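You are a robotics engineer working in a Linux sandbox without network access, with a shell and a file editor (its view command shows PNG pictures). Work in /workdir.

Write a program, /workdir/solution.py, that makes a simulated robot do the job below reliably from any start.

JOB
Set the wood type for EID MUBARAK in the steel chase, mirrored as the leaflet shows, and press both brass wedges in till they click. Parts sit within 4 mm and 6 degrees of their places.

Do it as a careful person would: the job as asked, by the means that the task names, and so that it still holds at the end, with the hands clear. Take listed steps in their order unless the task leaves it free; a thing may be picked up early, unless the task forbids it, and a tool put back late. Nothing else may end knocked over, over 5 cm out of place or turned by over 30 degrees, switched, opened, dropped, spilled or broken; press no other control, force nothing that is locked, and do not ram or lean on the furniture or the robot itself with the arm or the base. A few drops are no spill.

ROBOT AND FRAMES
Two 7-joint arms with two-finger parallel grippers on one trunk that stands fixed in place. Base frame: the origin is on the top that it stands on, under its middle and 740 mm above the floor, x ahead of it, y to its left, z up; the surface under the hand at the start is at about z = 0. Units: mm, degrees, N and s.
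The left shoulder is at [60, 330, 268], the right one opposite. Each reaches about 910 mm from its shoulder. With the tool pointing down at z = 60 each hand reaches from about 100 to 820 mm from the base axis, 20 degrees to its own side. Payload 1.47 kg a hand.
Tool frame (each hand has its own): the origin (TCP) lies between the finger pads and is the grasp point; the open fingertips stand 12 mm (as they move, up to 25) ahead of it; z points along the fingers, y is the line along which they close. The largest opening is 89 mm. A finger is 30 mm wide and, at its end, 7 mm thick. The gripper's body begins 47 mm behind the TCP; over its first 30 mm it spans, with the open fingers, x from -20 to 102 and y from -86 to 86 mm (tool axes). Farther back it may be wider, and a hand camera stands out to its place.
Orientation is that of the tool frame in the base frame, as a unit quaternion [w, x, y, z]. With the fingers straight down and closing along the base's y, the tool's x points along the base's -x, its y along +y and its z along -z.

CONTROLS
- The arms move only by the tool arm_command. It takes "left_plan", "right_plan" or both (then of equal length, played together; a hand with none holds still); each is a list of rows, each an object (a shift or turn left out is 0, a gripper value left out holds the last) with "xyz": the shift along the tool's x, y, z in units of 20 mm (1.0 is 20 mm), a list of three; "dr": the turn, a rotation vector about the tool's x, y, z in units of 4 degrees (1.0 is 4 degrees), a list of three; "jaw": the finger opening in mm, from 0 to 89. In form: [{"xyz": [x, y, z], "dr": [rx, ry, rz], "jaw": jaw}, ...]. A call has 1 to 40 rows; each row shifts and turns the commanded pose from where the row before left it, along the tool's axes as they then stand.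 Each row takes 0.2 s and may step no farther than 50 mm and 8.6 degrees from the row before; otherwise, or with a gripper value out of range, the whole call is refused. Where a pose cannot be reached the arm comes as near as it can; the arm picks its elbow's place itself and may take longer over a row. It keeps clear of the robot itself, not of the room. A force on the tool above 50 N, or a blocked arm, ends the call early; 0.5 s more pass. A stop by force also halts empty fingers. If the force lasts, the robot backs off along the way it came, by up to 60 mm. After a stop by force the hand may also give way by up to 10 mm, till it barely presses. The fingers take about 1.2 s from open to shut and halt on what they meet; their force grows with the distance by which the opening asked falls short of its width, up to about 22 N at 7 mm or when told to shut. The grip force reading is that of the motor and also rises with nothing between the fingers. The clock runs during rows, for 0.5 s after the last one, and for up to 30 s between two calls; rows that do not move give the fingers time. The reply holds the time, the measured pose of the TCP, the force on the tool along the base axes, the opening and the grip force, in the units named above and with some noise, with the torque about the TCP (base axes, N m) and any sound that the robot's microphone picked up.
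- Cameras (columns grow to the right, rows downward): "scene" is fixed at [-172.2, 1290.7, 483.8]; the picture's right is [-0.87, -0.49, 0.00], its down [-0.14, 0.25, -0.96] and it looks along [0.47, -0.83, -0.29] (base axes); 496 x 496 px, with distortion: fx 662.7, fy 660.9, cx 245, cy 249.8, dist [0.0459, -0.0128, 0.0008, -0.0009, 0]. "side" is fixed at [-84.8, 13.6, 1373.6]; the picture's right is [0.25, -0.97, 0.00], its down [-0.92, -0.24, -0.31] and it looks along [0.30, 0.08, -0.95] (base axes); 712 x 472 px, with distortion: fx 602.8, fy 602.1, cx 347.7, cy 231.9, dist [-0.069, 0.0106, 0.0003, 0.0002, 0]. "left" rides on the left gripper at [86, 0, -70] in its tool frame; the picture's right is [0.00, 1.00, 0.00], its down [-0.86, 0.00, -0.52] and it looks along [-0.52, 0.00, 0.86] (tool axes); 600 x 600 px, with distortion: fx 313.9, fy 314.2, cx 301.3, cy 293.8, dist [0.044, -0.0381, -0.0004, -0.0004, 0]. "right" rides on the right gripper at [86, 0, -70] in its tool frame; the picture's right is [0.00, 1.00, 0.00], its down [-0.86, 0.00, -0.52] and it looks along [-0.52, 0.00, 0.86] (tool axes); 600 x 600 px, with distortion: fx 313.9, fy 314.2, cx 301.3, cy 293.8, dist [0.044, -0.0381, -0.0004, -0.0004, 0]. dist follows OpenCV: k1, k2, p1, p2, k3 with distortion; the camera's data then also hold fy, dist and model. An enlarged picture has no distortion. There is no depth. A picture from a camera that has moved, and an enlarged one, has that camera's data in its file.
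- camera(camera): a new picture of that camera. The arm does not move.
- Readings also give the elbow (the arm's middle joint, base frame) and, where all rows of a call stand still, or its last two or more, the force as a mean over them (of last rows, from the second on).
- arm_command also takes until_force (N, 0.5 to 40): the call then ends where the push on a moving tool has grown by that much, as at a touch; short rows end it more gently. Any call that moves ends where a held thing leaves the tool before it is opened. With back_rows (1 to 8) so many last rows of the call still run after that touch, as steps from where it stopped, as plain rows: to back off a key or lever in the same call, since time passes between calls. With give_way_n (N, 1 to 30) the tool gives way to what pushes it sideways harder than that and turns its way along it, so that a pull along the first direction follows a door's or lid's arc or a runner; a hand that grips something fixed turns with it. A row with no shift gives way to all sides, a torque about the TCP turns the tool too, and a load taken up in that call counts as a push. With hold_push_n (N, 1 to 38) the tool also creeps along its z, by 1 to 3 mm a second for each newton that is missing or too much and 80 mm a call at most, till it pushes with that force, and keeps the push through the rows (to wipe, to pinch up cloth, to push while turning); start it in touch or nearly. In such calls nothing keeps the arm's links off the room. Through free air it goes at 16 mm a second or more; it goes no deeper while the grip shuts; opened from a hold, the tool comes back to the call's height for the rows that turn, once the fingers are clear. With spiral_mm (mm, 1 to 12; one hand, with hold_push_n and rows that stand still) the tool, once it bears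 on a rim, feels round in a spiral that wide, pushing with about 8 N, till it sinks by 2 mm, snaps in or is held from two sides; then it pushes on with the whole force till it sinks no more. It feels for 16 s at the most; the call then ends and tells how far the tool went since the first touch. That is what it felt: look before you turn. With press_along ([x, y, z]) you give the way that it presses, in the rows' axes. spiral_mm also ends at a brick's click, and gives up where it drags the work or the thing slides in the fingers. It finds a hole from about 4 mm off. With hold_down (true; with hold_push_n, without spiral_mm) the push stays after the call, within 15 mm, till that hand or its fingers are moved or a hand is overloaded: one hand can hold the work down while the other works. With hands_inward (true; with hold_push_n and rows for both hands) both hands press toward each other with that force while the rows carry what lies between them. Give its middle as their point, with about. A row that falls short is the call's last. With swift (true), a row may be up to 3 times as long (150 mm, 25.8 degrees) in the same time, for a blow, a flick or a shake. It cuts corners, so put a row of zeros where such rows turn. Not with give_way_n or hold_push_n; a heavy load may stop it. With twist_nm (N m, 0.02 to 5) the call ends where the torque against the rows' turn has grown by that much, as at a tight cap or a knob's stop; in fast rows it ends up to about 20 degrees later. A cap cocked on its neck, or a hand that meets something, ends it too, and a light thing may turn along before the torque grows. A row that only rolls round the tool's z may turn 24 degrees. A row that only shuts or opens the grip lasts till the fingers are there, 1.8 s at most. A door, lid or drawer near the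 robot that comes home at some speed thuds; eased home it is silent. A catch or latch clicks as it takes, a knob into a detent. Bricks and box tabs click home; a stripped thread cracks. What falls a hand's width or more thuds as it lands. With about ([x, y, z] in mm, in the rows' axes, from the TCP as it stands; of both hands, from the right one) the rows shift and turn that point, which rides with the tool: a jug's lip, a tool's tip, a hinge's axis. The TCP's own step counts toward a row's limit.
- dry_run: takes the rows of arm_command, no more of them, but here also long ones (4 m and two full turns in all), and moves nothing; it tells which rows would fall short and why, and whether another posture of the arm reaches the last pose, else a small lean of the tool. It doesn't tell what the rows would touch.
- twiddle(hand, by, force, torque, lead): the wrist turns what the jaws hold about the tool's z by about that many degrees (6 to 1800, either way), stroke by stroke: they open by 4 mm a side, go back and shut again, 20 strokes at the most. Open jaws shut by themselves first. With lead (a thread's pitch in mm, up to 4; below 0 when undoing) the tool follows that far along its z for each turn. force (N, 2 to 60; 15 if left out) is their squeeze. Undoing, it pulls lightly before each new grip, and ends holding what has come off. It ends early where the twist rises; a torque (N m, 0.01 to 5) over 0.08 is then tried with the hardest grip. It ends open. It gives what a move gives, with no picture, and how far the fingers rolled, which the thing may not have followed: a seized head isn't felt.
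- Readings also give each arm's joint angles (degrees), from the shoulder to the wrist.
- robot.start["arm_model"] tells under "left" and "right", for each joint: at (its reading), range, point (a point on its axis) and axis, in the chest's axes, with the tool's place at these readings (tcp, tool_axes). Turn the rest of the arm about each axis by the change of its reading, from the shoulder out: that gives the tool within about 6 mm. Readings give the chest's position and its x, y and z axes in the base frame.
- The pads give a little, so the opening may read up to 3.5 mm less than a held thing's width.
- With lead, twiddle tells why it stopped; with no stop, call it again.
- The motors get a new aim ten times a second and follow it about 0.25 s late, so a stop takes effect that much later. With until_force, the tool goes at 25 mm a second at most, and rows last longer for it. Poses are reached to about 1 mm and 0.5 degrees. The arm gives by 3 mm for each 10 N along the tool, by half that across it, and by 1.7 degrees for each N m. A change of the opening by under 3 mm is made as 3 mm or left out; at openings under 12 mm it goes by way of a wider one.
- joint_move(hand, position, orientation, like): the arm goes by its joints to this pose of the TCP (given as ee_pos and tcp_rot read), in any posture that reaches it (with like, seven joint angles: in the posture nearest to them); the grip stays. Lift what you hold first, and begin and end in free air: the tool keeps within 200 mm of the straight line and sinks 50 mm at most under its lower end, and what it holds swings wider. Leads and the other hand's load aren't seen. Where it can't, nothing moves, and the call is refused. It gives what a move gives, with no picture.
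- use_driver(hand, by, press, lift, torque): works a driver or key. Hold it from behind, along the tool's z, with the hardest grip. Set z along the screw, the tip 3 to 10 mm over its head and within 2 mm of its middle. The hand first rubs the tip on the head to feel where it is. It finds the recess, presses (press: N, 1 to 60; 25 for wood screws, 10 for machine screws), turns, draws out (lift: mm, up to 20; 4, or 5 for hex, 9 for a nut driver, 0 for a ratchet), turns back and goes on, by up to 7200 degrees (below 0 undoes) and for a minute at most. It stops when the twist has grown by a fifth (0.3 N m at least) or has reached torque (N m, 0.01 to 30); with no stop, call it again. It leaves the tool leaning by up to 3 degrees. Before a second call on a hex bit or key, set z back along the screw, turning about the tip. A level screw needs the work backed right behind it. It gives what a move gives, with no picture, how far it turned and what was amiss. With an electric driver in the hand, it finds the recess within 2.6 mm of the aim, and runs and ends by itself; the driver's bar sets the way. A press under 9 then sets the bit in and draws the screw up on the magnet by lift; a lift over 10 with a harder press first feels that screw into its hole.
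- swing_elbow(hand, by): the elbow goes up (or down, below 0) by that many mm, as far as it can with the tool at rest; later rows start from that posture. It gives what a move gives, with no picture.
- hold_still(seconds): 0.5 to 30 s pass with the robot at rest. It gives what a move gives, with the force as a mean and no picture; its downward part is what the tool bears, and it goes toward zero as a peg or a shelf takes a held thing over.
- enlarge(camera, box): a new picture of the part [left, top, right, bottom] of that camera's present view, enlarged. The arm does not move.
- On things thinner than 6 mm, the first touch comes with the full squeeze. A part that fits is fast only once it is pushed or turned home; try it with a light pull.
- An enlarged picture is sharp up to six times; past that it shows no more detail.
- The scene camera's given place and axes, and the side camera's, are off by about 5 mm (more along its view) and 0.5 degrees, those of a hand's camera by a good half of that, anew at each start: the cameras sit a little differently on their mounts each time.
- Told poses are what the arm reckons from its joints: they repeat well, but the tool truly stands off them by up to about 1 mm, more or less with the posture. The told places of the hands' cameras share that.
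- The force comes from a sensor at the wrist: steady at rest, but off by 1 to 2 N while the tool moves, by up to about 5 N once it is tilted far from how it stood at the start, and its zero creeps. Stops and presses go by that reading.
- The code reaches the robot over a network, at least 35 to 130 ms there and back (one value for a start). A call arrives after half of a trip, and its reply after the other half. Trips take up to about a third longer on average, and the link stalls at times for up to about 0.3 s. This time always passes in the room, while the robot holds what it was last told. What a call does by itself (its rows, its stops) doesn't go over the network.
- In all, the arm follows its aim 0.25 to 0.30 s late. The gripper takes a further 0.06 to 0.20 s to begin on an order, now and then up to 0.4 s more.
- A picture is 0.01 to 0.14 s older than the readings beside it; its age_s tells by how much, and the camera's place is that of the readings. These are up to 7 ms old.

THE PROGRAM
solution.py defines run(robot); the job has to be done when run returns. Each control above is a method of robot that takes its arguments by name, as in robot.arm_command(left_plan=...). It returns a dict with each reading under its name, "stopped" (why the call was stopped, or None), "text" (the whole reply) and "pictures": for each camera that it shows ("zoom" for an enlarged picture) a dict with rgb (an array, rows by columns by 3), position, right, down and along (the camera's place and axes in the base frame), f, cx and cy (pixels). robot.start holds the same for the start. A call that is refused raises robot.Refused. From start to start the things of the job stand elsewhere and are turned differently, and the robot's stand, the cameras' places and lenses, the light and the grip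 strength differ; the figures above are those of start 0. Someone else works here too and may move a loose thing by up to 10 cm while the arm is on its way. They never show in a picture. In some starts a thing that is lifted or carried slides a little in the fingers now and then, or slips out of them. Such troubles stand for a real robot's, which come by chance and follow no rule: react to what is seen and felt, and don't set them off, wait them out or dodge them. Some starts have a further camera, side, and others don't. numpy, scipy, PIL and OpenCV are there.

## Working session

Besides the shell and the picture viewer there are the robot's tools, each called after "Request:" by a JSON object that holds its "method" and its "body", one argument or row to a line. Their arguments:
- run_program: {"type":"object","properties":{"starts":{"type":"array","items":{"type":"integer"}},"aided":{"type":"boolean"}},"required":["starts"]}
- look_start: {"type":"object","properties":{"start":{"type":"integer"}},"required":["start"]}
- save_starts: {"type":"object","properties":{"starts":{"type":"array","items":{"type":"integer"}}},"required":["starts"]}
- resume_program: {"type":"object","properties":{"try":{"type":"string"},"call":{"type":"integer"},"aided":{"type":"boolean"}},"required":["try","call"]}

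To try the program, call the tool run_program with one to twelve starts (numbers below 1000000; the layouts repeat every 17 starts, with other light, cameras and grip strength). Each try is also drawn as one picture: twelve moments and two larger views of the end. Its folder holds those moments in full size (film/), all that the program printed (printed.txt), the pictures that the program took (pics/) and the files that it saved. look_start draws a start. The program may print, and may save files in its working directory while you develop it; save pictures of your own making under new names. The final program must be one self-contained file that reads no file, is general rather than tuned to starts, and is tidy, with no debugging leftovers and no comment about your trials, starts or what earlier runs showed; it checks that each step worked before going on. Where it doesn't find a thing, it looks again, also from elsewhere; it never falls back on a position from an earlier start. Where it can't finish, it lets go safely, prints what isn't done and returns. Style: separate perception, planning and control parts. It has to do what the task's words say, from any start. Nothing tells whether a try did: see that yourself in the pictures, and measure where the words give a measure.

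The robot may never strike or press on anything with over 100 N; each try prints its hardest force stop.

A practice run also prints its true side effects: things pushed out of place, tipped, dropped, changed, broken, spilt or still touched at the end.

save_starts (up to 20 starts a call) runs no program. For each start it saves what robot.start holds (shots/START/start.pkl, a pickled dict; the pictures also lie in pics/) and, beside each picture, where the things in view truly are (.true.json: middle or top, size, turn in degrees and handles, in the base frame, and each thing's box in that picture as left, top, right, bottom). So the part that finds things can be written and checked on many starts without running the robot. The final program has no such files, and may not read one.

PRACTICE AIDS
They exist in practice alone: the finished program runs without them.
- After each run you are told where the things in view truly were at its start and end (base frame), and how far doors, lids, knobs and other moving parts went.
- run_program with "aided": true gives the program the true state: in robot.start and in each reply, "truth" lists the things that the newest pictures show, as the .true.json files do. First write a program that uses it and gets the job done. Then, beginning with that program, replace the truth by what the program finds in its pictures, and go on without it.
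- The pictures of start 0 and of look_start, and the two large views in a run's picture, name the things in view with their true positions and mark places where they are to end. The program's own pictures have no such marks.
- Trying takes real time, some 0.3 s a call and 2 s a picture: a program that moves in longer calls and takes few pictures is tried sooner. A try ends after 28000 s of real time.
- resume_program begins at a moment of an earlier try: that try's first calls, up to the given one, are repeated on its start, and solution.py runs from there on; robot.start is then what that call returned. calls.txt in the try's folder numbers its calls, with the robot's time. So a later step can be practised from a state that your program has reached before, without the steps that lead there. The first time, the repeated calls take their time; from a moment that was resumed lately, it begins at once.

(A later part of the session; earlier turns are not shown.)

```bash
cd /workdir; cat /tmp/mock/all.txt | cut -c1-250; grep -n "" runs/011_start0/log.txt | sed -n '75,150p' | cut -c1-210
```

```text
/workdir/dev/mock.py:144: RuntimeWarning: invalid value encountered in arccos
  log('     mock grip',p.kind,'off',rel[1,3],'angle',float(np.degrees(np.arccos(abs(rel[1,k])))))
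== layout 1
Not finished, as the I could not be set (not set: I, D, star, wedge, M, U, B, A, R, A, K, wedge; wedges that clicked: 0 of 2).
sim 302 s, real 51 s, 307 calls
3/14 set, 0 snapped, 75 pics; 
== layout 2
Done: the type is set and both wedges have clicked.
sim 459 s, real 77 s, 377 calls
14/14 set, 2 snapped, 95 pics; 
== layout 3
Done: the type is set and both wedges have clicked.
sim 446 s, real 60 s, 383 calls
14/14 set, 2 snapped, 92 pics; 
== layout 4
Done: the type is set and both wedges have clicked.
sim 465 s, real 76 s, 394 calls
14/14 set, 2 snapped, 96 pics; IK short left
== layout 5
Done: the type is set and both wedges have clicked.
sim 389 s, real 66 s, 316 calls
14/14 set, 2 snapped, 75 pics; CLASH row right -8.2; CLASH joint right -8.2
== layout 6
Done: the type is set and both wedges have clicked.
sim 388 s, real 68 s, 331 calls
14/14 set, 2 snapped, 81 pics; 
== layout 7
Done: the type is set and both wedges have clicked.
sim 438 s, real 89 s, 369 calls
14/14 set, 2 snapped, 93 pics; 
== layout 8
Not finished, as the B could not be set (not set: B, A, R, A, K, wedge; wedges that clicked: 1 of 2).
sim 231 s, real 75 s, 207 calls
8/14 set, 1 snapped, 60 pics; CLASH joint left -26.1; CLASH row left -26.1; CLASH row left -27.3; CLASH row left -16.0; CLASH row left -26.5; CLASH row left -19.7; CLASH joint left -21.9; CLASH row left -21.9; CLASH row left -21.4; CLASH row left -16
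== layout 9
Done: the type is set and both wedges have clicked.
sim 424 s, real 80 s, 362 calls
14/14 set, 2 snapped, 87 pics; 
== layout 10
Not finished, as the I could not be set (not set: I, D, star, wedge, M, U, B, A, R, A, K, wedge; wedges that clicked: 0 of 2).
sim 67 s, real 54 s, 69 calls
2/14 set, 0 snapped, 33 pics; 
== layout 11
Not finished, as the wedge could not be set (not set: wedge, M, U, B, A, R, A, K, wedge; wedges that clicked: 0 of 2).
sim 418 s, real 113 s, 418 calls
5/14 set, 0 snapped, 103 pics; CLASH row right -1.9; CLASH row right -2.6
== layout 12
Not finished, as the crescent could not be set (not set: crescent, E, I, D, star, wedge, M, U, B, A, R, A, K, wedge; wedges that clicked: 0 of 2).
sim 32 s, real 26 s, 52 calls
0/14 set, 0 snapped, 32 pics; CLASH joint left -58.9; CLASH joint left -58.9; CLASH joint left -58.8; CLASH joint left -58.8; CLASH joint left -58.8; CLASH joint left -58.8; CLASH joint left -58.8; CLASH joint left -58.8; CLASH joint left -58.8; CLAS
== layout 13
Done: the type is set and both wedges have clicked.
sim 439 s, real 65 s, 385 calls
14/14 set, 2 snapped, 92 pics; 
75:  17   16.3     < follow_part pic crescent(523.8 -69.9 11.5 yaw 82.7 tilt 0.0) => False [0.0s] 
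76:  17   16.3     < follow_part pic A(423.8 -92.4 19.5 yaw 130.7 tilt 0.0) => False [0.0s] 
77:  17   16.3     < follow_part pic M(408.2 -24.5 11.7 yaw -110.8 tilt 0.0) => True [0.0s] 
78:  17   16.3     < identify pic False [512.0, -72.0, 26.0] => None [0.1s] 
79:  17   16.3     < identify pic False [424.0, -94.0, 26.0] => None [0.1s] 
80:  17   16.3     < identify pic False [498.0, -16.0, 26.0] => None [0.0s] 
81:  17   16.3     < identify pic False [376.0, -102.0, 26.0] => None [0.1s] 
82:  17   16.3     < identify pic False [488.0, -86.0, 26.0] => None [0.0s] 
83:  17   16.3     < identify pic False [442.0, -76.0, 26.0] => None [0.1s] 
84:  18   16.3       . enlarge {'camera': 'right', 'box': [155, 357, 285, 487]}
85:  18   16.3     < follow_chase pic => False [0.0s] 
86:  18   16.3     < identify pic False [424.0, -94.0, 26.0] => None [0.1s] 
87:  18   16.3     < identify pic False [376.0, -102.0, 26.0] => None [0.1s] 
88:  18   16.3     < identify pic False [442.0, -76.0, 26.0] => None [0.1s] 
89:  19   21.0       . joi right n=0  [343.9, -133.6, 288.5] o=88.8 F [0.5, 0.1, -0.5] q [27, -22, 1, 128, 10, 79, -120]  
90:  20   24.0       . joi right n=0  [120.1, -674.6, 325.7] o=88.8 F [0.0, -0.2, 0.1] q [-79, -25, -1, 125, 0, 80, -120]  
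91:  20   24.0     < travel right [-80.0, -25.0, 0.0, 125.0, 0.0, 80.0, -120.1] => True [0.0s] 
92:  21   25.7       . arm left n=5  [138.6, 576.0, 277.8] o=88.8 F [0.1, 0.0, 0.2] q [-79, -37, -3, 141, 10, 85, -127]  
93:  22   25.7       . camera {'camera': 'left'}
94:  22   25.7     < follow_chase pic => False [0.4s] 
95:  23   25.7       . enlarge {'camera': 'left', 'box': [328, 74, 496, 242]}
96:  23   25.7     < follow_chase pic => False [0.0s] 
97:  23   25.7     < identify pic False [132.0, 424.0, 26.0] => None [0.1s] 
98:  23   25.7     < identify pic False [126.0, 360.0, 26.0] => None [0.0s] 
99:  24   25.7       . enlarge {'camera': 'left', 'box': [0, 0, 186, 186]}
100:  24   25.7     < follow_chase pic => False [0.0s] 
101:  24   25.7     < identify pic False [486.0, 622.0, 26.0] => None [0.0s] 
102:  24   25.7     < identify pic False [460.0, 614.0, 26.0] => None [0.0s] 
103:  24   25.7     < identify pic False [422.0, 602.0, 26.0] => None [0.0s] 
104:  25   28.8       . joi left n=0  [451.1, 593.0, 277.4] o=88.8 F [0.2, 0.3, -0.1] q [-43, 6, 4, 101, 10, 83, -131]  
105:  25   28.8     < travel left [-38.8, 5.8, -0.9, 100.9, 11.1, 82.6, -132.0] (449.5 594.4 278.1 yaw -90.0 tilt 165.8) => True [0.0s] 
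106:  26   28.8       . camera {'camera': 'left'}
107:  26   28.8     < follow_chase pic => False [0.4s] 
108:  27   28.8       . enlarge {'camera': 'left', 'box': [377, 0, 561, 184]}
109:  27   28.8     < follow_chase pic => False [0.0s] 
110:  27   28.8     < identify pic False [294.0, 390.0, 26.0] => None [0.1s] 
111:  27   28.8     < identify pic False [322.0, 388.0, 26.0] => None [0.1s] 
112:  28   28.8       . enlarge {'camera': 'left', 'box': [356, 413, 478, 535]}
113:  28   28.8     < follow_chase pic => False [0.0s] 
114:  28   28.8     < identify pic False [286.0, 894.0, 26.0] => None [0.0s] 
115:  28   28.8     < identify pic False [304.0, 910.0, 26.0] => None [0.0s] 
116:  29   32.2       . joi left n=0  [319.0, -42.5, 277.6] o=88.8 F [0.4, -0.1, 0.6] q [3, -8, 43, 116, 21, 71, -97]  
117:  29   32.2     < travel left [5.5, -7.4, 40.5, 115.7, 20.2, 70.9, -96.0] (320.0 -42.2 278.1 yaw -135.0 tilt 165.8) => True [0.0s] 
118:  30   32.2       . camera {'camera': 'left'}
119:  30   32.2     < follow_chase pic => True [0.0s] (266.1 227.0 -4.0 yaw 4.3 tilt 0.1)
120:  31   32.2       . enlarge {'camera': 'left', 'box': [318, 411, 436, 529]}
121:  31   32.2     < follow_chase pic => False [0.0s] 
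122:  31   32.2     < follow_part pic R(444.3 180.6 11.5 yaw -58.1 tilt 0.0) => False [0.0s] 
123:  31   32.2     < identify pic True [458.5, 252.2, 11.0] => None [0.4s] 
124:  31   32.2     < identify pic False [444.0, 178.0, 26.0] => None [0.1s] 
125:  31   32.2     < identify pic False [450.0, 220.0, 26.0] => None [0.1s] 
126:  31   32.2     < identify pic False [446.0, 146.0, 26.0] => None [0.0s] 
127:  31   32.2     < identify pic False [520.0, 262.0, 26.0] => None [0.0s] 
128:  31   32.2     < identify pic False [506.0, 234.0, 26.0] => None [0.0s] 
129:  32   32.2       . enlarge {'camera': 'left', 'box': [288, 378, 414, 504]}
130:  32   32.2     < follow_chase pic => True [0.0s] (266.2 229.2 -4.4 yaw 4.3 tilt 0.1)
131:  32   32.2     < identify pic True [458.6, 252.2, 11.0] => None [0.4s] 
132:  32   32.2     < identify pic False [444.0, 178.0, 26.0] => None [0.1s] 
133:  32   32.2     < identify pic False [448.0, 220.0, 26.0] => None [0.1s] 
134:  32   32.2     < identify pic False [446.0, 146.0, 26.0] => None [0.0s] 
135:  32   32.2     < identify pic False [506.0, 152.0, 26.0] => None [0.0s] 
136:  32   32.2     < identify pic False [506.0, 236.0, 26.0] => None [0.0s] 
137:  32   32.2   < search arr(160, 230) fn 370 list6 => False [7.2s] 
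138:  32   32.2   > find fn the chase
139:  32   32.2     > search arr(160, 230) fn 330
140:  32   32.2     < search arr(160, 230) fn 330 => True [0.0s] 
141:  32   32.2   < find fn the chase => None [0.0s] 
142:  32   32.2 < survey => None [16.8s] 
143:  32   32.2 > fill slot:crescent
144:  32   32.2   > find fn the crescent None
145:  32   32.2     > search arr(160, 230) fn 330
146:  33   36.8       . arm left n=4  [319.5, 46.0, 238.0] o=88.8 F [0.6, 0.3, -0.4] q [3, -19, 34, 132, 26, 70, -111]  
147:  34   36.8       . camera {'camera': 'left'}
148:  34   36.8       < follow_chase pic => True [0.0s] (265.8 226.8 -3.5 yaw 4.3 tilt 0.1)
149:  35   36.8       . enlarge {'camera': 'left', 'box': [271, 389, 405, 523]}
150:  35   36.8       < follow_chase pic => True [0.0s] (266.3 228.3 -3.9 yaw 4.3 tilt 0.3)
```

```bash
cd /workdir && grep -v "identify\|enlarge\|follow_chase pic => False" runs/011_start0/log.txt | sed -n '60,140p' | cut -c1-200
```

```text
  46   52.0       < follow_chase pic => True [0.0s] (263.3 224.6 -3.3 yaw 4.0 tilt 0.3)
  47   52.0       < follow_part pic K(296.3 387.0 11.5 yaw -4.4 tilt 0.0) => True [0.0s] 
  47   52.0       < follow_part pic D(314.9 347.3 19.4 yaw -38.7 tilt 0.0) => True [0.0s] 
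  48   52.0       < follow_part pic wedge?(339.4 525.4 10.7 yaw -38.3 tilt 100.0) => True [0.1s] 
  49   56.7       . joi left n=0  [490.1, 488.3, 238.5] o=88.8 F [0.4, 0.0, 0.3] q [4, -7, -29, 124, 12, 58, -76]  
  49   56.7       < travel left [2.7, -6.8, -27.6, 123.9, 12.1, 57.7, -76.0] (490.2 488.0 238.1 yaw -45.0 tilt 165.8) => True [0.0s] 
  50   56.7       . camera {'camera': 'left'}
  53   61.8       . joi left n=0  [274.1, -109.5, 237.9] o=88.8 F [-0.1, -0.2, -0.2] q [42, -6, 19, 125, 11, 49, -35]  
  53   61.8       < travel left [37.6, -5.8, 23.4, 124.9, 12.2, 48.4, -36.0] (273.5 -109.6 238.1 yaw -90.0 tilt 165.8) => True [0.0s] 
  54   61.8       . camera {'camera': 'left'}
  54   61.8       < follow_chase pic => True [0.0s] (266.1 228.6 -3.4 yaw 4.5 tilt 0.2)
  56   61.8       < follow_part pic A(425.2 -92.1 19.4 yaw 130.9 tilt 0.0) => True [0.0s] 
  57   65.8       . joi left n=0  [558.6, -85.7, 238.0] o=88.8 F [0.1, -0.3, 0.3] q [59, 28, -22, 83, 1, 60, 40]  
  57   65.8       < travel left [60.8, 28.8, -23.6, 82.4, 2.1, 60.0, 40.0] (557.6 -86.5 238.1 yaw -0.0 tilt 165.8) => True [0.0s] 
  58   65.8       . camera {'camera': 'left'}
  61   65.8       < follow_part pic I(333.7 -199.9 11.5 yaw 21.5 tilt 0.0) => False [0.0s] 
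  62   65.8       < follow_part pic A(425.5 -90.9 19.4 yaw 131.2 tilt 0.0) => True [0.0s] 
  62   65.8       < follow_part pic crescent(523.8 -69.0 11.4 yaw 81.2 tilt 0.0) => True [0.0s] 
  62   65.8     < search arr(160, 230) fn 330 => True [13.5s] 
  62   65.8   < find fn the crescent None => None [13.5s] 
  62   65.8     < misfit crescent(523.8 -69.0 11.4 yaw 81.2 tilt 0.0) slot:crescent => [[178.1, -345.0, -1.3] 76.71] [0.0s] 
  62   65.8   < sits crescent(523.8 -69.0 11.4 yaw 81.2 tilt 0.0) slot:crescent => False [0.0s] 
  62   65.8   < next_step crescent(523.8 -69.0 11.4 yaw 81.2 tilt 0.0) (319.1 260.9 12.9 yaw 4.5 tilt 0.2) [] => Step(7.4 left (1, 0, 1) final=True g=[ 0.   0.  26.4] open 47 goal (319.1 260.9 12.9 ya
  62   65.8   > take_step crescent(523.8 -69.0 11.4 yaw 81.2 tilt 0.0) Step(7.4 left (1, 0, 1) final=True g=[ 0.   0.  26.4] open 47 goal (319.1 260.9 12.9 yaw 4.5 tilt 0.2)) slot:crescent
  63   71.3       . joi left n=0  [524.1, -68.6, 109.5] o=88.8 F [-0.1, -0.3, 0.2] q [63, 38, -29, 89, 20, 59, 110]  
  63   71.3       < travel left [63.0, 37.6, -28.8, 88.9, 20.1, 58.7, 109.9] (523.8 -69.0 109.8 yaw 81.2 tilt 180.0) => True [0.0s] 
  64   71.3       < follow_part pic crescent(522.6 -71.2 11.4 yaw 81.5 tilt 0.0) => True [0.0s] 
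  66   73.0       . arm left n=1 jaw=47.0 [524.1, -68.7, 109.8] o=47.3 F [0.0, -0.2, 0.3] q [63, 38, -29, 89, 20, 59, 110]  
  67   76.5       . arm left n=3  [523.1, -71.2, 37.3] o=47.3 F [0.5, 0.0, 0.2] q [61, 44, -26, 90, 23, 51, 109]  
  68   77.8       . arm left n=1 jaw=24.0 [523.0, -71.0, 38.5] o=33.9 F [0.5, 0.3, 0.5] q [61, 44, -26, 90, 23, 51, 109]  
  69   78.8       . arm left n=2  [523.3, -70.3, 87.1] o=33.9 F [0.0, -0.4, -0.1] q [62, 39, -27, 90, 20, 56, 110]  
  69   78.8     < pick crescent(522.6 -71.2 60.5 yaw 81.5 tilt 0.0) Step(7.4 left (1, 0, 1) final=True g=[ 0.   0.  26.4] open 47 goal (319.1 260.9 12.9 yaw 4.5 tilt 0.2)) => None [0.2s] 
  71   82.0       . arm left n=12  [315.7, 261.0, 83.3] o=33.9 F [0.5, -0.1, 0.0] q [47, -31, -38, 167, -28, 42, 40]  
  71   82.0       < carry left crescent(315.6 260.6 56.9 yaw 4.5 tilt 0.2) (315.6 260.6 83.4 yaw 4.5 tilt 179.8) (315.6 260.6 39.4 yaw 4.5 tilt 179.8) => True [0.1s] 
  72   82.0       . camera {'camera': 'left'}
  72   82.0       < follow_held pic crescent(314.3 262.9 55.1 yaw 4.3 tilt 2.4) (314.5 262.9 83.0 yaw 4.6 tilt 179.9) => True [0.0s] 
  72   82.0       < follow_chase pic => True [0.0s] (262.0 227.7 -2.7 yaw 4.3 tilt 0.2)
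  73   84.5       . arm left n=9  [313.9, 259.9, 53.1] o=33.9 F [0.1, 0.0, 0.0] q [50, -22, -41, 168, -25, 34, 37] STOP stopped in row 9 (left hand): the force on the tool changed by as much as was as
  74   85.3       . arm left n=1  [313.5, 260.7, 85.9] o=33.9 F [0.4, 0.1, -0.1] q [47, -30, -37, 166, -25, 44, 38]  
  76   86.2       . arm left n=1  [312.6, 259.9, 86.8] o=33.9 F [0.2, 0.2, 0.3] q [48, -30, -37, 166, -25, 44, 38]  
  76   86.2       < carry left crescent(311.6 259.5 58.0 yaw 4.3 tilt 0.2) (312.9 259.5 85.9 yaw 4.6 tilt 177.8) (312.9 259.5 41.9 yaw 4.6 tilt 177.8) => True [0.0s] 
  77   86.2       . camera {'camera': 'left'}
  77   86.2       < follow_held pic crescent(310.4 262.0 59.3 yaw 4.3 tilt 0.4) (311.9 262.2 86.9 yaw 4.7 tilt 177.6) => True [0.0s] 
  77   86.2       < follow_chase pic => True [0.0s] (262.1 227.8 -2.5 yaw 4.3 tilt 0.5)
  78   89.0       . arm left n=9  [313.3, 258.3, 51.0] o=33.9 F [0.6, -1.5, 0.4] q [49, -21, -40, 168, -24, 33, 37] STOP stopped in row 9 (left hand): the force on the tool changed by as much as was a
  79   90.6       . arm left n=1  [312.1, 258.7, 86.0] o=33.9 F [0.1, -0.1, 0.2] q [47, -30, -36, 166, -24, 44, 37]  
  81   91.5       . arm left n=1  [311.7, 260.1, 86.0] o=33.9 F [0.5, -0.1, 0.1] q [46, -30, -36, 166, -24, 44, 37]  
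  81   91.5       < carry left crescent(311.7 259.5 58.3 yaw 4.3 tilt 0.5) (312.9 259.6 86.0 yaw 4.6 tilt 178.1) (312.9 259.6 42.0 yaw 4.6 tilt 178.1) => True [0.0s] 
  82   91.5       . camera {'camera': 'left'}
  82   91.5       < follow_held pic crescent(309.2 261.8 57.4 yaw 4.3 tilt 0.7) (310.8 262.0 85.5 yaw 4.5 tilt 177.8) => True [0.0s] 
  82   91.5       < follow_chase pic => True [0.0s] (262.1 227.8 -2.9 yaw 4.2 tilt 0.6)
  83   94.0       . arm left n=9  [311.8, 260.0, 52.5] o=34.4 F [0.3, -0.1, 0.2] q [48, -21, -39, 168, -23, 34, 36] STOP stopped in row 8 (left hand): the force on the tool changed by as much as was a
  84   94.9       . arm left n=1  [312.1, 260.4, 87.0] o=34.4 F [0.1, -0.3, -0.3] q [46, -30, -35, 166, -23, 44, 37]  
  86   95.8       . arm left n=1  [313.9, 259.6, 86.8] o=34.4 F [-0.1, -0.3, -0.3] q [46, -30, -36, 166, -23, 44, 36]  
  86   95.8       < carry left crescent(311.6 259.3 58.1 yaw 4.2 tilt 0.6) (313.2 259.5 86.2 yaw 4.5 tilt 177.6) (313.2 259.5 42.2 yaw 4.5 tilt 177.6) => True [0.0s] 
  87   95.8       . camera {'camera': 'left'}
  87   95.8       < follow_held pic crescent(310.7 261.6 58.7 yaw 4.7 tilt 1.0) (313.0 261.9 86.7 yaw 4.5 tilt 177.8) => True [0.0s] 
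  87   95.8       < follow_chase pic => True [0.0s] (262.0 227.9 -2.6 yaw 4.2 tilt 0.7)
  88   98.4       . arm left n=9  [313.5, 259.8, 51.0] o=34.7 F [0.1, 0.2, 0.2] q [47, -21, -38, 168, -23, 32, 35] STOP stopped in row 9 (left hand): the force on the tool changed by as much as was as
  89   99.2       . arm left n=1  [312.9, 260.5, 87.0] o=34.7 F [0.2, 0.2, 0.4] q [44, -30, -34, 167, -24, 43, 36]  
  91  100.1       . arm left n=1  [313.3, 259.2, 87.2] o=34.7 F [0.2, 0.2, 0.3] q [45, -30, -34, 166, -23, 43, 36]  
  91  100.1       < carry left crescent(311.5 259.4 58.4 yaw 4.2 tilt 0.7) (313.5 259.8 86.4 yaw 4.0 tilt 178.6) (313.5 259.8 42.4 yaw 4.0 tilt 178.6) => True [0.0s] 
  92  100.1       . camera {'camera': 'left'}
  92  100.1       < follow_held pic crescent(310.7 260.8 60.1 yaw 4.4 tilt 2.7) (312.9 261.3 87.2 yaw 4.0 tilt 178.5) => True [0.0s] 
  92  100.1       < follow_chase pic => True [0.0s] (262.3 227.8 -2.8 yaw 4.2 tilt 0.8)
  93  102.8       . arm left n=9  [315.6, 260.5, 50.6] o=34.7 F [0.0, 0.2, 0.4] q [48, -19, -39, 167, -20, 34, 32] STOP stopped in row 9 (left hand): the force on the tool changed by as much as was as
  94  103.7       . arm left n=1  [315.3, 259.1, 86.1] o=34.7 F [0.6, 0.0, -0.2] q [45, -28, -35, 165, -21, 44, 34]  
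  96  104.6       . arm left n=1  [315.3, 259.2, 85.8] o=34.7 F [0.4, 0.1, -0.3] q [46, -28, -35, 165, -21, 44, 34]  
  96  104.6       < carry left crescent(311.9 259.3 58.3 yaw 4.2 tilt 0.8) (315.1 259.9 85.4 yaw 3.8 tilt 176.3) (315.1 259.9 41.4 yaw 3.8 tilt 176.3) => True [0.0s] 
  97  104.6       . camera {'camera': 'left'}
  97  104.6       < follow_held pic crescent(311.3 260.6 58.5 yaw 4.4 tilt 0.9) (314.4 261.3 85.6 yaw 3.9 tilt 176.6) => False [0.0s] 
  97  104.6       < follow_chase pic => True [0.0s] (261.9 227.8 -2.7 yaw 4.3 tilt 0.8)
  98  107.3       . arm left n=9  [314.1, 258.9, 50.6] o=34.7 F [0.0, 0.1, 1.4] q [47, -19, -38, 167, -19, 34, 32] STOP stopped in row 9 (left hand): the force on the tool changed by as much as was as
  99  108.1       . arm left n=1  [314.8, 259.5, 85.3] o=34.7 F [0.1, 0.0, -0.8] q [45, -28, -34, 165, -20, 44, 33]  
  99  108.1     < put crescent(310.9 258.2 58.4 yaw 4.2 tilt 0.8) Step(7.4 left (1, 0, 1) final=True g=[ 0.   0.  26.4] open 47 goal (319.1 260.9 12.9 yaw 4.5 tilt 0.2)) slot:crescent => False [0.7s] 
  99  108.1     > put_aside crescent(310.9 258.2 58.4 yaw 4.2 tilt 0.8) Step(7.4 left (1, 0, 1) final=True g=[ 0.   0.  26.4] open 47 goal (319.1 260.9 12.9 yaw 4.5 tilt 0.2))
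 101  110.8       . arm left n=6  [371.3, 98.5, 82.0] o=34.7 F [0.1, -0.1, -0.2] q [62, 1, -27, 142, 6, 40, 35]  
 101  110.8       < carry left crescent(368.0 96.0 55.5 yaw 4.2 tilt 0.0) (371.3 97.0 82.5 yaw 3.7 tilt 175.9) (371.3 97.0 38.5 yaw 3.7 tilt 175.9) => True [0.0s] 
 102  113.5       . arm left n=10  [371.8, 98.9, 37.9] o=34.4 F [-1.2, 0.8, 3.4] q [61, 9, -25, 143, 13, 32, 29]  
 102  113.5     < put_aside crescent(368.0 96.0 10.0 yaw 4.2 tilt 0.0) Step(7.4 left (1, 0, 1) final=True g=[ 0.   0.  26.4] open 47 goal (319.1 260.9 12.9 yaw 4.5 tilt 0.2)) => None [0.0s] 
 103  114.7       . arm left n=1 jaw=42.0 [371.8, 99.0, 36.8] o=42.3 F [0.0, -0.6, 0.2] q [61, 9, -25, 144, 13, 32, 29]  
```

```bash
cd /workdir && grep -v "identify\|enlarge\|follow_chase pic => False" runs/011_start5/log.txt | grep -n "" | sed -n '28,140p' | cut -c1-190
```

```text
28:  25   27.8     < travel left [39.7, 19.3, 30.0, 85.9, 3.7, 82.5, -112.0] (248.7 -175.8 283.6 yaw 180.0 tilt 165.9) => True [0.0s] 
29:  26   27.8       . camera {'camera': 'left'}
30:  26   27.8     < follow_chase pic => True [0.0s] (202.9 143.0 -4.7 yaw -88.0 tilt 0.2)
31:  27   27.8     < follow_part pic E(355.8 117.7 11.4 yaw 89.6 tilt 0.0) => True [0.0s] 
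32:  28   27.8   < search arr(160, 230) fn 370 list5 => False [6.2s] 
33:  28   27.8   > find fn the chase
34:  28   27.8     > search arr(160, 230) fn 330
35:  28   27.8     < search arr(160, 230) fn 330 => True [0.0s] 
36:  28   27.8   < find fn the chase => None [0.0s] 
37:  28   27.8 < survey => None [13.9s] 
38:  28   27.8 > fill slot:crescent
39:  28   27.8     < misfit crescent(329.0 -46.1 11.5 yaw 69.4 tilt 0.0) slot:crescent => [[138.1, 91.6, -0.9] 157.41] [0.0s] 
40:  28   27.8   < sits crescent(329.0 -46.1 11.5 yaw 69.4 tilt 0.0) slot:crescent => False [0.0s] 
41:  28   27.8   < next_step crescent(329.0 -46.1 11.5 yaw 69.4 tilt 0.0) (232.7 88.8 12.0 yaw -88.0 tilt 0.2) [] => Step(8.5 left (1, 0, 0) final=True g=[ 0.   0.  26.4] open 47 goal (232.7
42:  28   27.8   > take_step crescent(329.0 -46.1 11.5 yaw 69.4 tilt 0.0) Step(8.5 left (1, 0, 0) final=True g=[ 0.   0.  26.4] open 47 goal (232.7 88.8 12.0 yaw -88.0 tilt 0.2)) slot:cresce
43:  29   32.5       . joi left n=0  [328.4, -45.5, 110.2] o=88.7 F [0.0, 0.2, 0.1] q [72, 8, -18, 128, 4, 44, -59]  
44:  29   32.5       < travel left [75.8, 8.8, -21.7, 128.0, 4.7, 43.9, -59.6] (329.0 -46.1 109.9 yaw -110.6 tilt 180.0) => True [0.0s] 
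45:  30   32.5       < follow_part pic crescent(329.0 -46.1 11.5 yaw 69.4 tilt 0.0) => False [0.0s] 
46:  30   32.5       < follow_part pic wedge?(327.6 32.9 9.2 yaw 160.9 tilt 100.1) => True [0.1s] 
47:  30   32.5     < pick crescent(329.0 -46.1 11.5 yaw 69.4 tilt 0.0) Step(8.5 left (1, 0, 0) final=True g=[ 0.   0.  26.4] open 47 goal (232.7 88.8 12.0 yaw -88.0 tilt 0.2)) => elsewhere [
48:  30   32.5   < take_step crescent(329.0 -46.1 11.5 yaw 69.4 tilt 0.0) Step(8.5 left (1, 0, 0) final=True g=[ 0.   0.  26.4] open 47 goal (232.7 88.8 12.0 yaw -88.0 tilt 0.2)) slot:cresce
49:  30   32.5     < misfit crescent(323.3 -43.5 19.4 yaw 73.5 tilt 0.0) slot:crescent => [[135.3, 85.9, 7.0] 161.53] [0.0s] 
50:  30   32.5   < sits crescent(323.3 -43.5 19.4 yaw 73.5 tilt 0.0) slot:crescent => False [0.0s] 
51:  30   32.5   < next_step crescent(323.3 -43.5 19.4 yaw 73.5 tilt 0.0) (232.7 88.8 12.0 yaw -88.0 tilt 0.2) [] => Step(7.7 left (1, 0, 0) final=True g=[ 0.   0.  26.4] open 47 goal (232.7
52:  30   32.5   > take_step crescent(323.3 -43.5 19.4 yaw 73.5 tilt 0.0) Step(7.7 left (1, 0, 0) final=True g=[ 0.   0.  26.4] open 47 goal (232.7 88.8 12.0 yaw -88.0 tilt 0.2)) slot:cresce
53:  31   34.8       . arm left n=1  [323.0, -43.7, 117.8] o=88.7 F [0.0, 0.0, -0.1] q [73, 7, -18, 129, 3, 45, -54]  
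54:  32   34.8       < follow_part pic wedge?(327.8 33.0 9.0 yaw 158.8 tilt 99.5) => True [0.1s] 
55:  32   34.8       < follow_part pic crescent(323.4 -43.6 19.4 yaw 73.2 tilt 0.0) => True [0.0s] 
56:  34   36.7       . arm left n=1 jaw=47.0 [323.0, -43.6, 117.8] o=46.8 F [-0.1, 0.0, -0.1] q [73, 7, -18, 129, 3, 45, -54]  
57:  35   40.1       . arm left n=3  [323.7, -43.7, 45.7] o=46.8 F [-0.2, 0.4, -0.1] q [71, 16, -16, 131, 8, 34, -57]  
58:  36   41.3       . arm left n=1 jaw=24.0 [323.7, -43.8, 46.0] o=34.0 F [-0.4, 0.2, 0.3] q [71, 16, -16, 131, 8, 34, -57]  
59:  37   42.3       . arm left n=2  [323.4, -43.6, 86.6] o=34.0 F [0.1, 0.1, -0.3] q [71, 10, -16, 130, 4, 40, -55]  
60:  37   42.3     < pick crescent(323.4 -43.6 60.5 yaw 73.2 tilt 0.0) Step(7.7 left (1, 0, 0) final=True g=[ 0.   0.  26.4] open 47 goal (232.7 88.8 12.0 yaw -88.0 tilt 0.2)) => None [0.2s]
61:  39   48.1       . arm left n=25  [232.7, 92.2, 82.0] o=34.0 F [-0.4, -0.2, -0.1] q [63, -19, -10, 163, -6, 36, 150]  
62:  39   48.1       < carry left crescent(232.6 92.3 56.0 yaw -88.0 tilt 0.2) (232.6 92.3 82.4 yaw 92.0 tilt 179.8) (232.6 92.3 38.4 yaw 92.0 tilt 179.8) => True [0.1s] 
63:  40   48.1       . camera {'camera': 'left'}
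64:  40   48.1       < follow_held pic crescent(233.4 89.9 53.9 yaw -88.3 tilt 3.5) (233.4 91.1 82.1 yaw 92.0 tilt 179.8) => True [0.0s] 
65:  40   48.1       < follow_chase pic => True [0.0s] (199.2 151.0 -2.9 yaw -88.0 tilt 0.3)
66:  42   49.1       . arm left n=1  [229.2, 103.4, 86.2] o=34.0 F [0.2, 0.3, -0.2] q [62, -25, -12, 168, -5, 34, 148]  
67:  42   49.1       < carry left crescent(229.0 100.3 57.9 yaw -88.0 tilt 0.3) (228.8 103.4 86.0 yaw 92.3 tilt 176.0) (228.8 103.4 42.0 yaw 92.3 tilt 176.0) => True [0.0s] 
68:  43   49.1       . camera {'camera': 'left'}
69:  43   49.1       < follow_held pic crescent(229.7 98.0 57.3 yaw -88.2 tilt 0.7) (229.4 102.1 86.0 yaw 92.2 tilt 176.0) => True [0.0s] 
70:  43   49.1       < follow_chase pic => True [0.0s] (199.2 151.5 -2.7 yaw -88.1 tilt 0.3)
71:  44   51.7       . arm left n=9  [228.9, 104.3, 50.9] o=34.0 F [-0.2, 0.0, 0.0] q [63, -16, -12, 169, -4, 24, 146] STOP stopped in row 9 (left hand): the force on the tool changed by as 
72:  45   52.4       . arm left n=1  [228.7, 104.9, 86.6] o=34.0 F [0.1, -0.1, -0.2] q [61, -25, -11, 168, -5, 34, 147]  
73:  47   53.3       . arm left n=1  [229.0, 105.0, 86.6] o=34.0 F [-0.3, 0.2, -0.1] q [61, -25, -11, 168, -5, 34, 147]  
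74:  47   53.3       < carry left crescent(228.8 100.7 58.1 yaw -88.1 tilt 0.3) (228.5 104.6 86.7 yaw 92.3 tilt 176.4) (228.5 104.6 42.7 yaw 92.3 tilt 176.4) => True [0.0s] 
75:  48   53.3       . camera {'camera': 'left'}
76:  48   53.3       < follow_held pic crescent(229.4 99.8 57.9 yaw -88.1 tilt 0.0) (229.1 103.7 86.6 yaw 92.2 tilt 176.5) => True [0.0s] 
77:  48   53.3       < follow_chase pic => True [0.0s] (199.0 152.0 -2.5 yaw -88.1 tilt 0.3)
78:  49   56.2       . arm left n=9  [228.8, 105.2, 43.9] o=34.0 F [0.0, 0.1, 0.3] q [62, -15, -12, 170, -2, 21, 145] STOP stopped in row 9 (left hand): the force on the tool changed by as m
79:  50   57.5       . arm left n=3  [228.6, 104.5, 43.8] o=34.0 F [-0.3, 0.0, 0.4] q [62, -14, -11, 169, -2, 22, 146] STOP stopped in row 3 (left hand): the force on the tool changed by as 
80:  50   57.5     < put crescent(229.0 100.7 15.0 yaw -88.1 tilt 0.2) Step(7.7 left (1, 0, 0) final=True g=[ 0.   0.  26.4] open 47 goal (232.7 88.8 12.0 yaw -88.0 tilt 0.2)) slot:crescent 
81:  51   58.7       . arm left n=1 jaw=42.0 [228.6, 104.6, 43.8] o=41.9 F [-0.2, 0.2, 0.2] q [62, -14, -11, 169, -2, 22, 146]  
82:  52   59.9       . arm left n=3  [228.4, 104.6, 107.1] o=41.9 F [-0.2, 0.3, -0.3] q [60, -29, -8, 166, -4, 40, 147]  
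83:  53   59.9     < follow_chase pic => True [0.0s] (199.6 140.6 -2.7 yaw -87.9 tilt 0.5)
84:  53   59.9     < follow_part pic crescent(229.1 100.5 16.3 yaw -89.0 tilt 0.0) => True [0.0s] 
85:  53   59.9   < take_step crescent(229.1 100.5 16.3 yaw -89.0 tilt 0.0) Step(7.7 left (1, 0, 0) final=True g=[ 0.   0.  26.4] open 47 goal (232.7 88.8 12.0 yaw -88.0 tilt 0.2)) slot:cresc
86:  53   59.9     < misfit crescent(229.1 100.5 16.3 yaw -89.0 tilt 0.0) slot:crescent => [[-14.0, 0.1, 2.1] 1.15] [0.0s] 
87:  53   59.9   < sits crescent(229.1 100.5 16.3 yaw -89.0 tilt 0.0) slot:crescent => False [0.0s] 
88:  53   59.9   < next_step crescent(229.1 100.5 16.3 yaw -89.0 tilt 0.0) (229.5 86.5 14.3 yaw -87.9 tilt 0.5) [] => Step(4.1 left (1, 0, 0) final=True g=[ 0.   0.  26.4] open 47 goal (229.
89:  53   59.9   > take_step crescent(229.1 100.5 16.3 yaw -89.0 tilt 0.0) Step(4.1 left (1, 0, 0) final=True g=[ 0.   0.  26.4] open 47 goal (229.5 86.5 14.3 yaw -87.9 tilt 0.5)) slot:cresc
90:  54   61.0       . arm left n=1  [228.0, 100.7, 114.0] o=41.9 F [-0.1, -0.2, 0.3] q [60, -27, -6, 163, -4, 44, 148]  
91:  55   61.0       < follow_chase pic => True [0.0s] (199.7 140.4 -2.9 yaw -87.9 tilt 0.4)
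92:  55   61.0       < follow_part pic crescent(229.2 100.5 16.4 yaw -88.5 tilt 0.0) => True [0.0s] 
93:  57   62.2       . arm left n=1 jaw=47.0 [228.1, 100.7, 115.2] o=46.8 F [0.1, 0.1, 0.0] q [60, -28, -6, 163, -4, 44, 148]  
94:  58   65.7       . arm left n=3  [228.7, 100.8, 42.3] o=46.8 F [-0.4, 0.5, -0.1] q [59, -12, -6, 166, -3, 25, 148]  
95:  59   67.1       . arm left n=1 jaw=24.0 [228.9, 100.7, 42.4] o=34.0 F [0.3, 0.3, 0.3] q [59, -12, -6, 166, -3, 25, 148]  
96:  60   68.0       . arm left n=2  [228.3, 101.1, 86.2] o=34.0 F [0.1, 0.0, -0.3] q [61, -22, -8, 165, -5, 37, 149]  
97:  60   68.0     < pick crescent(229.2 100.5 60.5 yaw -88.5 tilt 0.0) Step(4.1 left (1, 0, 0) final=True g=[ 0.   0.  26.4] open 47 goal (229.5 86.5 14.3 yaw -87.9 tilt 0.5)) => None [0.1s
98:  62   68.9       . arm left n=1  [228.8, 90.2, 84.7] o=34.0 F [0.2, 0.3, 0.3] q [62, -20, -8, 164, -4, 36, 150]  
99:  62   68.9       < carry left crescent(229.4 90.0 58.3 yaw -87.9 tilt 0.5) (229.3 90.2 84.7 yaw 92.1 tilt 179.5) (229.3 90.2 40.7 yaw 92.1 tilt 179.5) => True [0.0s] 
100:  63   68.9       . camera {'camera': 'left'}
101:  63   68.9       < follow_held pic crescent(229.0 89.0 56.4 yaw -87.9 tilt 2.9) (229.0 89.1 84.5 yaw 92.2 tilt 179.4) => True [0.0s] 
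102:  63   68.9       < follow_chase pic => True [0.0s] (199.8 141.1 -2.6 yaw -88.1 tilt 0.3)
103:  64   71.8       . arm left n=9  [229.5, 92.2, 43.3] o=34.0 F [0.0, -0.4, 0.4] q [62, -12, -10, 168, 0, 21, 146] STOP stopped in row 9 (left hand): the force on the tool changed by as m
104:  65   73.1       . arm left n=3  [228.9, 89.9, 43.6] o=34.0 F [-0.2, -0.2, 0.9] q [63, -12, -9, 167, 0, 21, 146] STOP stopped in row 3 (left hand): the force on the tool changed by as m
105:  65   73.1     < put crescent(229.2 88.3 15.5 yaw -87.7 tilt 0.3) Step(4.1 left (1, 0, 0) final=True g=[ 0.   0.  26.4] open 47 goal (229.5 86.5 14.3 yaw -87.9 tilt 0.5)) slot:crescent 
106:  66   74.6       . arm left n=1 jaw=42.0 [228.9, 89.9, 43.6] o=41.9 F [-0.2, 0.0, 0.5] q [63, -12, -10, 167, 0, 21, 145]  
107:  67   75.8       . arm left n=3  [228.3, 90.0, 107.6] o=41.9 F [-0.1, 0.3, 0.3] q [60, -26, -7, 165, -2, 38, 147]  
108:  68   75.8     < follow_chase pic => True [0.0s] (199.6 140.4 -2.7 yaw -88.0 tilt 0.4)
109:  68   75.8     < follow_part pic crescent(229.6 87.7 16.3 yaw -89.0 tilt 0.0) => True [0.0s] 
110:  68   75.8   < take_step crescent(229.6 87.7 16.3 yaw -89.0 tilt 0.0) Step(4.1 left (1, 0, 0) final=True g=[ 0.   0.  26.4] open 47 goal (229.5 86.5 14.3 yaw -87.9 tilt 0.5)) slot:cresc
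111:  68   75.8     < misfit crescent(229.6 87.7 16.3 yaw -89.0 tilt 0.0) slot:crescent => [[-1.4, 0.1, 2.2] 1.13] [0.0s] 
112:  68   75.8   < sits crescent(229.6 87.7 16.3 yaw -89.0 tilt 0.0) slot:crescent => False [0.0s] 
113:  68   75.8   < next_step crescent(229.6 87.7 16.3 yaw -89.0 tilt 0.0) (229.5 86.2 14.2 yaw -88.0 tilt 0.4) [] => Step(3.6 left (1, 0, 0) final=True g=[ 0.   0.  26.4] open 47 goal (229.
114:  68   75.8   > take_step crescent(229.6 87.7 16.3 yaw -89.0 tilt 0.0) Step(3.6 left (1, 0, 0) final=True g=[ 0.   0.  26.4] open 47 goal (229.5 86.2 14.2 yaw -88.0 tilt 0.4)) slot:cresc
115:  69   77.0       . arm left n=1  [228.6, 88.1, 114.4] o=41.9 F [0.2, 0.1, 0.4] q [60, -24, -5, 161, -3, 44, 148]  
116:  70   77.0       < follow_chase pic => True [0.0s] (199.5 140.3 -2.7 yaw -88.0 tilt 0.3)
117:  70   77.0       < follow_part pic crescent(229.5 87.6 16.4 yaw -88.7 tilt 0.0) => True [0.0s] 
118:  72   78.2       . arm left n=1 jaw=47.0 [228.6, 87.9, 114.5] o=46.8 F [0.2, 0.2, 0.3] q [60, -24, -5, 161, -3, 44, 148]  
119:  73   81.7       . arm left n=3  [229.3, 88.1, 42.3] o=46.8 F [-0.2, 0.4, 0.3] q [59, -10, -5, 164, -2, 26, 148]  
120:  74   83.1       . arm left n=1 jaw=24.0 [229.5, 87.9, 42.6] o=34.0 F [0.9, -0.4, 0.8] q [59, -10, -5, 164, -2, 25, 148]  
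121:  75   84.0       . arm left n=2  [229.0, 88.3, 87.1] o=34.0 F [-0.2, 0.0, 0.1] q [61, -20, -6, 163, -4, 37, 149]  
122:  75   84.0     < pick crescent(229.5 87.6 60.5 yaw -88.7 tilt 0.0) Step(3.6 left (1, 0, 0) final=True g=[ 0.   0.  26.4] open 47 goal (229.5 86.2 14.2 yaw -88.0 tilt 0.4)) => None [0.1s
123:  77   84.9       . arm left n=1  [228.8, 90.4, 84.1] o=34.0 F [0.3, 0.4, 0.3] q [60, -20, -6, 163, -4, 36, 150]  
124:  77   84.9       < carry left crescent(229.4 89.7 58.1 yaw -88.0 tilt 0.4) (229.3 89.9 84.6 yaw 92.0 tilt 179.6) (229.3 89.9 40.6 yaw 92.0 tilt 179.6) => True [0.0s] 
125:  78   84.9       . camera {'camera': 'left'}
126:  78   84.9       < follow_held pic crescent(229.4 88.6 55.5 yaw -88.4 tilt 3.4) (229.1 89.1 83.9 yaw 91.6 tilt 179.6) => True [0.0s] 
127:  78   84.9       < follow_chase pic => True [0.0s] (199.6 140.2 -2.8 yaw -88.1 tilt 0.3)
128:  79   87.7       . arm left n=9  [228.9, 91.7, 43.7] o=34.0 F [0.0, 0.0, 1.3] q [61, -12, -8, 168, 0, 21, 145] STOP stopped in row 9 (left hand): the force on the tool changed by as muc
129:  80   89.0       . arm left n=3  [229.0, 91.2, 43.6] o=34.0 F [0.0, 0.4, 0.8] q [61, -12, -8, 167, 0, 22, 145] STOP stopped in row 3 (left hand): the force on the tool changed by as muc
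130:  80   89.0     < put crescent(229.4 89.1 15.2 yaw -88.4 tilt 0.5) Step(3.6 left (1, 0, 0) final=True g=[ 0.   0.  26.4] open 47 goal (229.5 86.2 14.2 yaw -88.0 tilt 0.4)) slot:crescent 
131:  81   90.4       . arm left n=1 jaw=42.0 [228.9, 91.3, 43.6] o=41.9 F [0.0, 0.4, 0.3] q [61, -12, -8, 167, 0, 22, 145]  
132:  82   91.5       . arm left n=3  [229.0, 92.4, 107.5] o=41.9 F [-0.3, 0.2, 0.2] q [59, -26, -6, 165, -2, 39, 147]  
133:  83   91.5     < follow_chase pic => True [0.0s] (199.9 140.0 -2.2 yaw -88.0 tilt 0.4)
134:  83   91.5     < follow_part pic crescent(229.9 88.3 16.4 yaw -89.1 tilt 0.0) => True [0.0s] 
135:  83   91.5   < take_step crescent(229.9 88.3 16.4 yaw -89.1 tilt 0.0) Step(3.6 left (1, 0, 0) final=True g=[ 0.   0.  26.4] open 47 goal (229.5 86.2 14.2 yaw -88.0 tilt 0.4)) slot:cresc
136:  83   91.5     < misfit crescent(229.9 88.3 16.4 yaw -89.1 tilt 0.0) slot:crescent => [[-2.4, 0.3, 1.7] 1.18] [0.0s] 
137:  83   91.5   < sits crescent(229.9 88.3 16.4 yaw -89.1 tilt 0.0) slot:crescent => False [0.0s] 
138:  83   91.5   < next_step crescent(229.9 88.3 16.4 yaw -89.1 tilt 0.0) (229.8 85.9 14.7 yaw -88.0 tilt 0.4) [] => Step(3.6 left (1, 0, 0) final=True g=[ 0.   0.  26.4] open 47 goal (229.
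139:  83   91.5   > take_step crescent(229.9 88.3 16.4 yaw -89.1 tilt 0.0) Step(3.6 left (1, 0, 0) final=True g=[ 0.   0.  26.4] open 47 goal (229.8 85.9 14.7 yaw -88.0 tilt 0.4)) slot:cresc
140:  84   92.8       . arm left n=1  [229.7, 89.3, 114.8] o=41.9 F [-0.1, 0.0, 0.2] q [59, -25, -4, 161, -3, 43, 148]  
```

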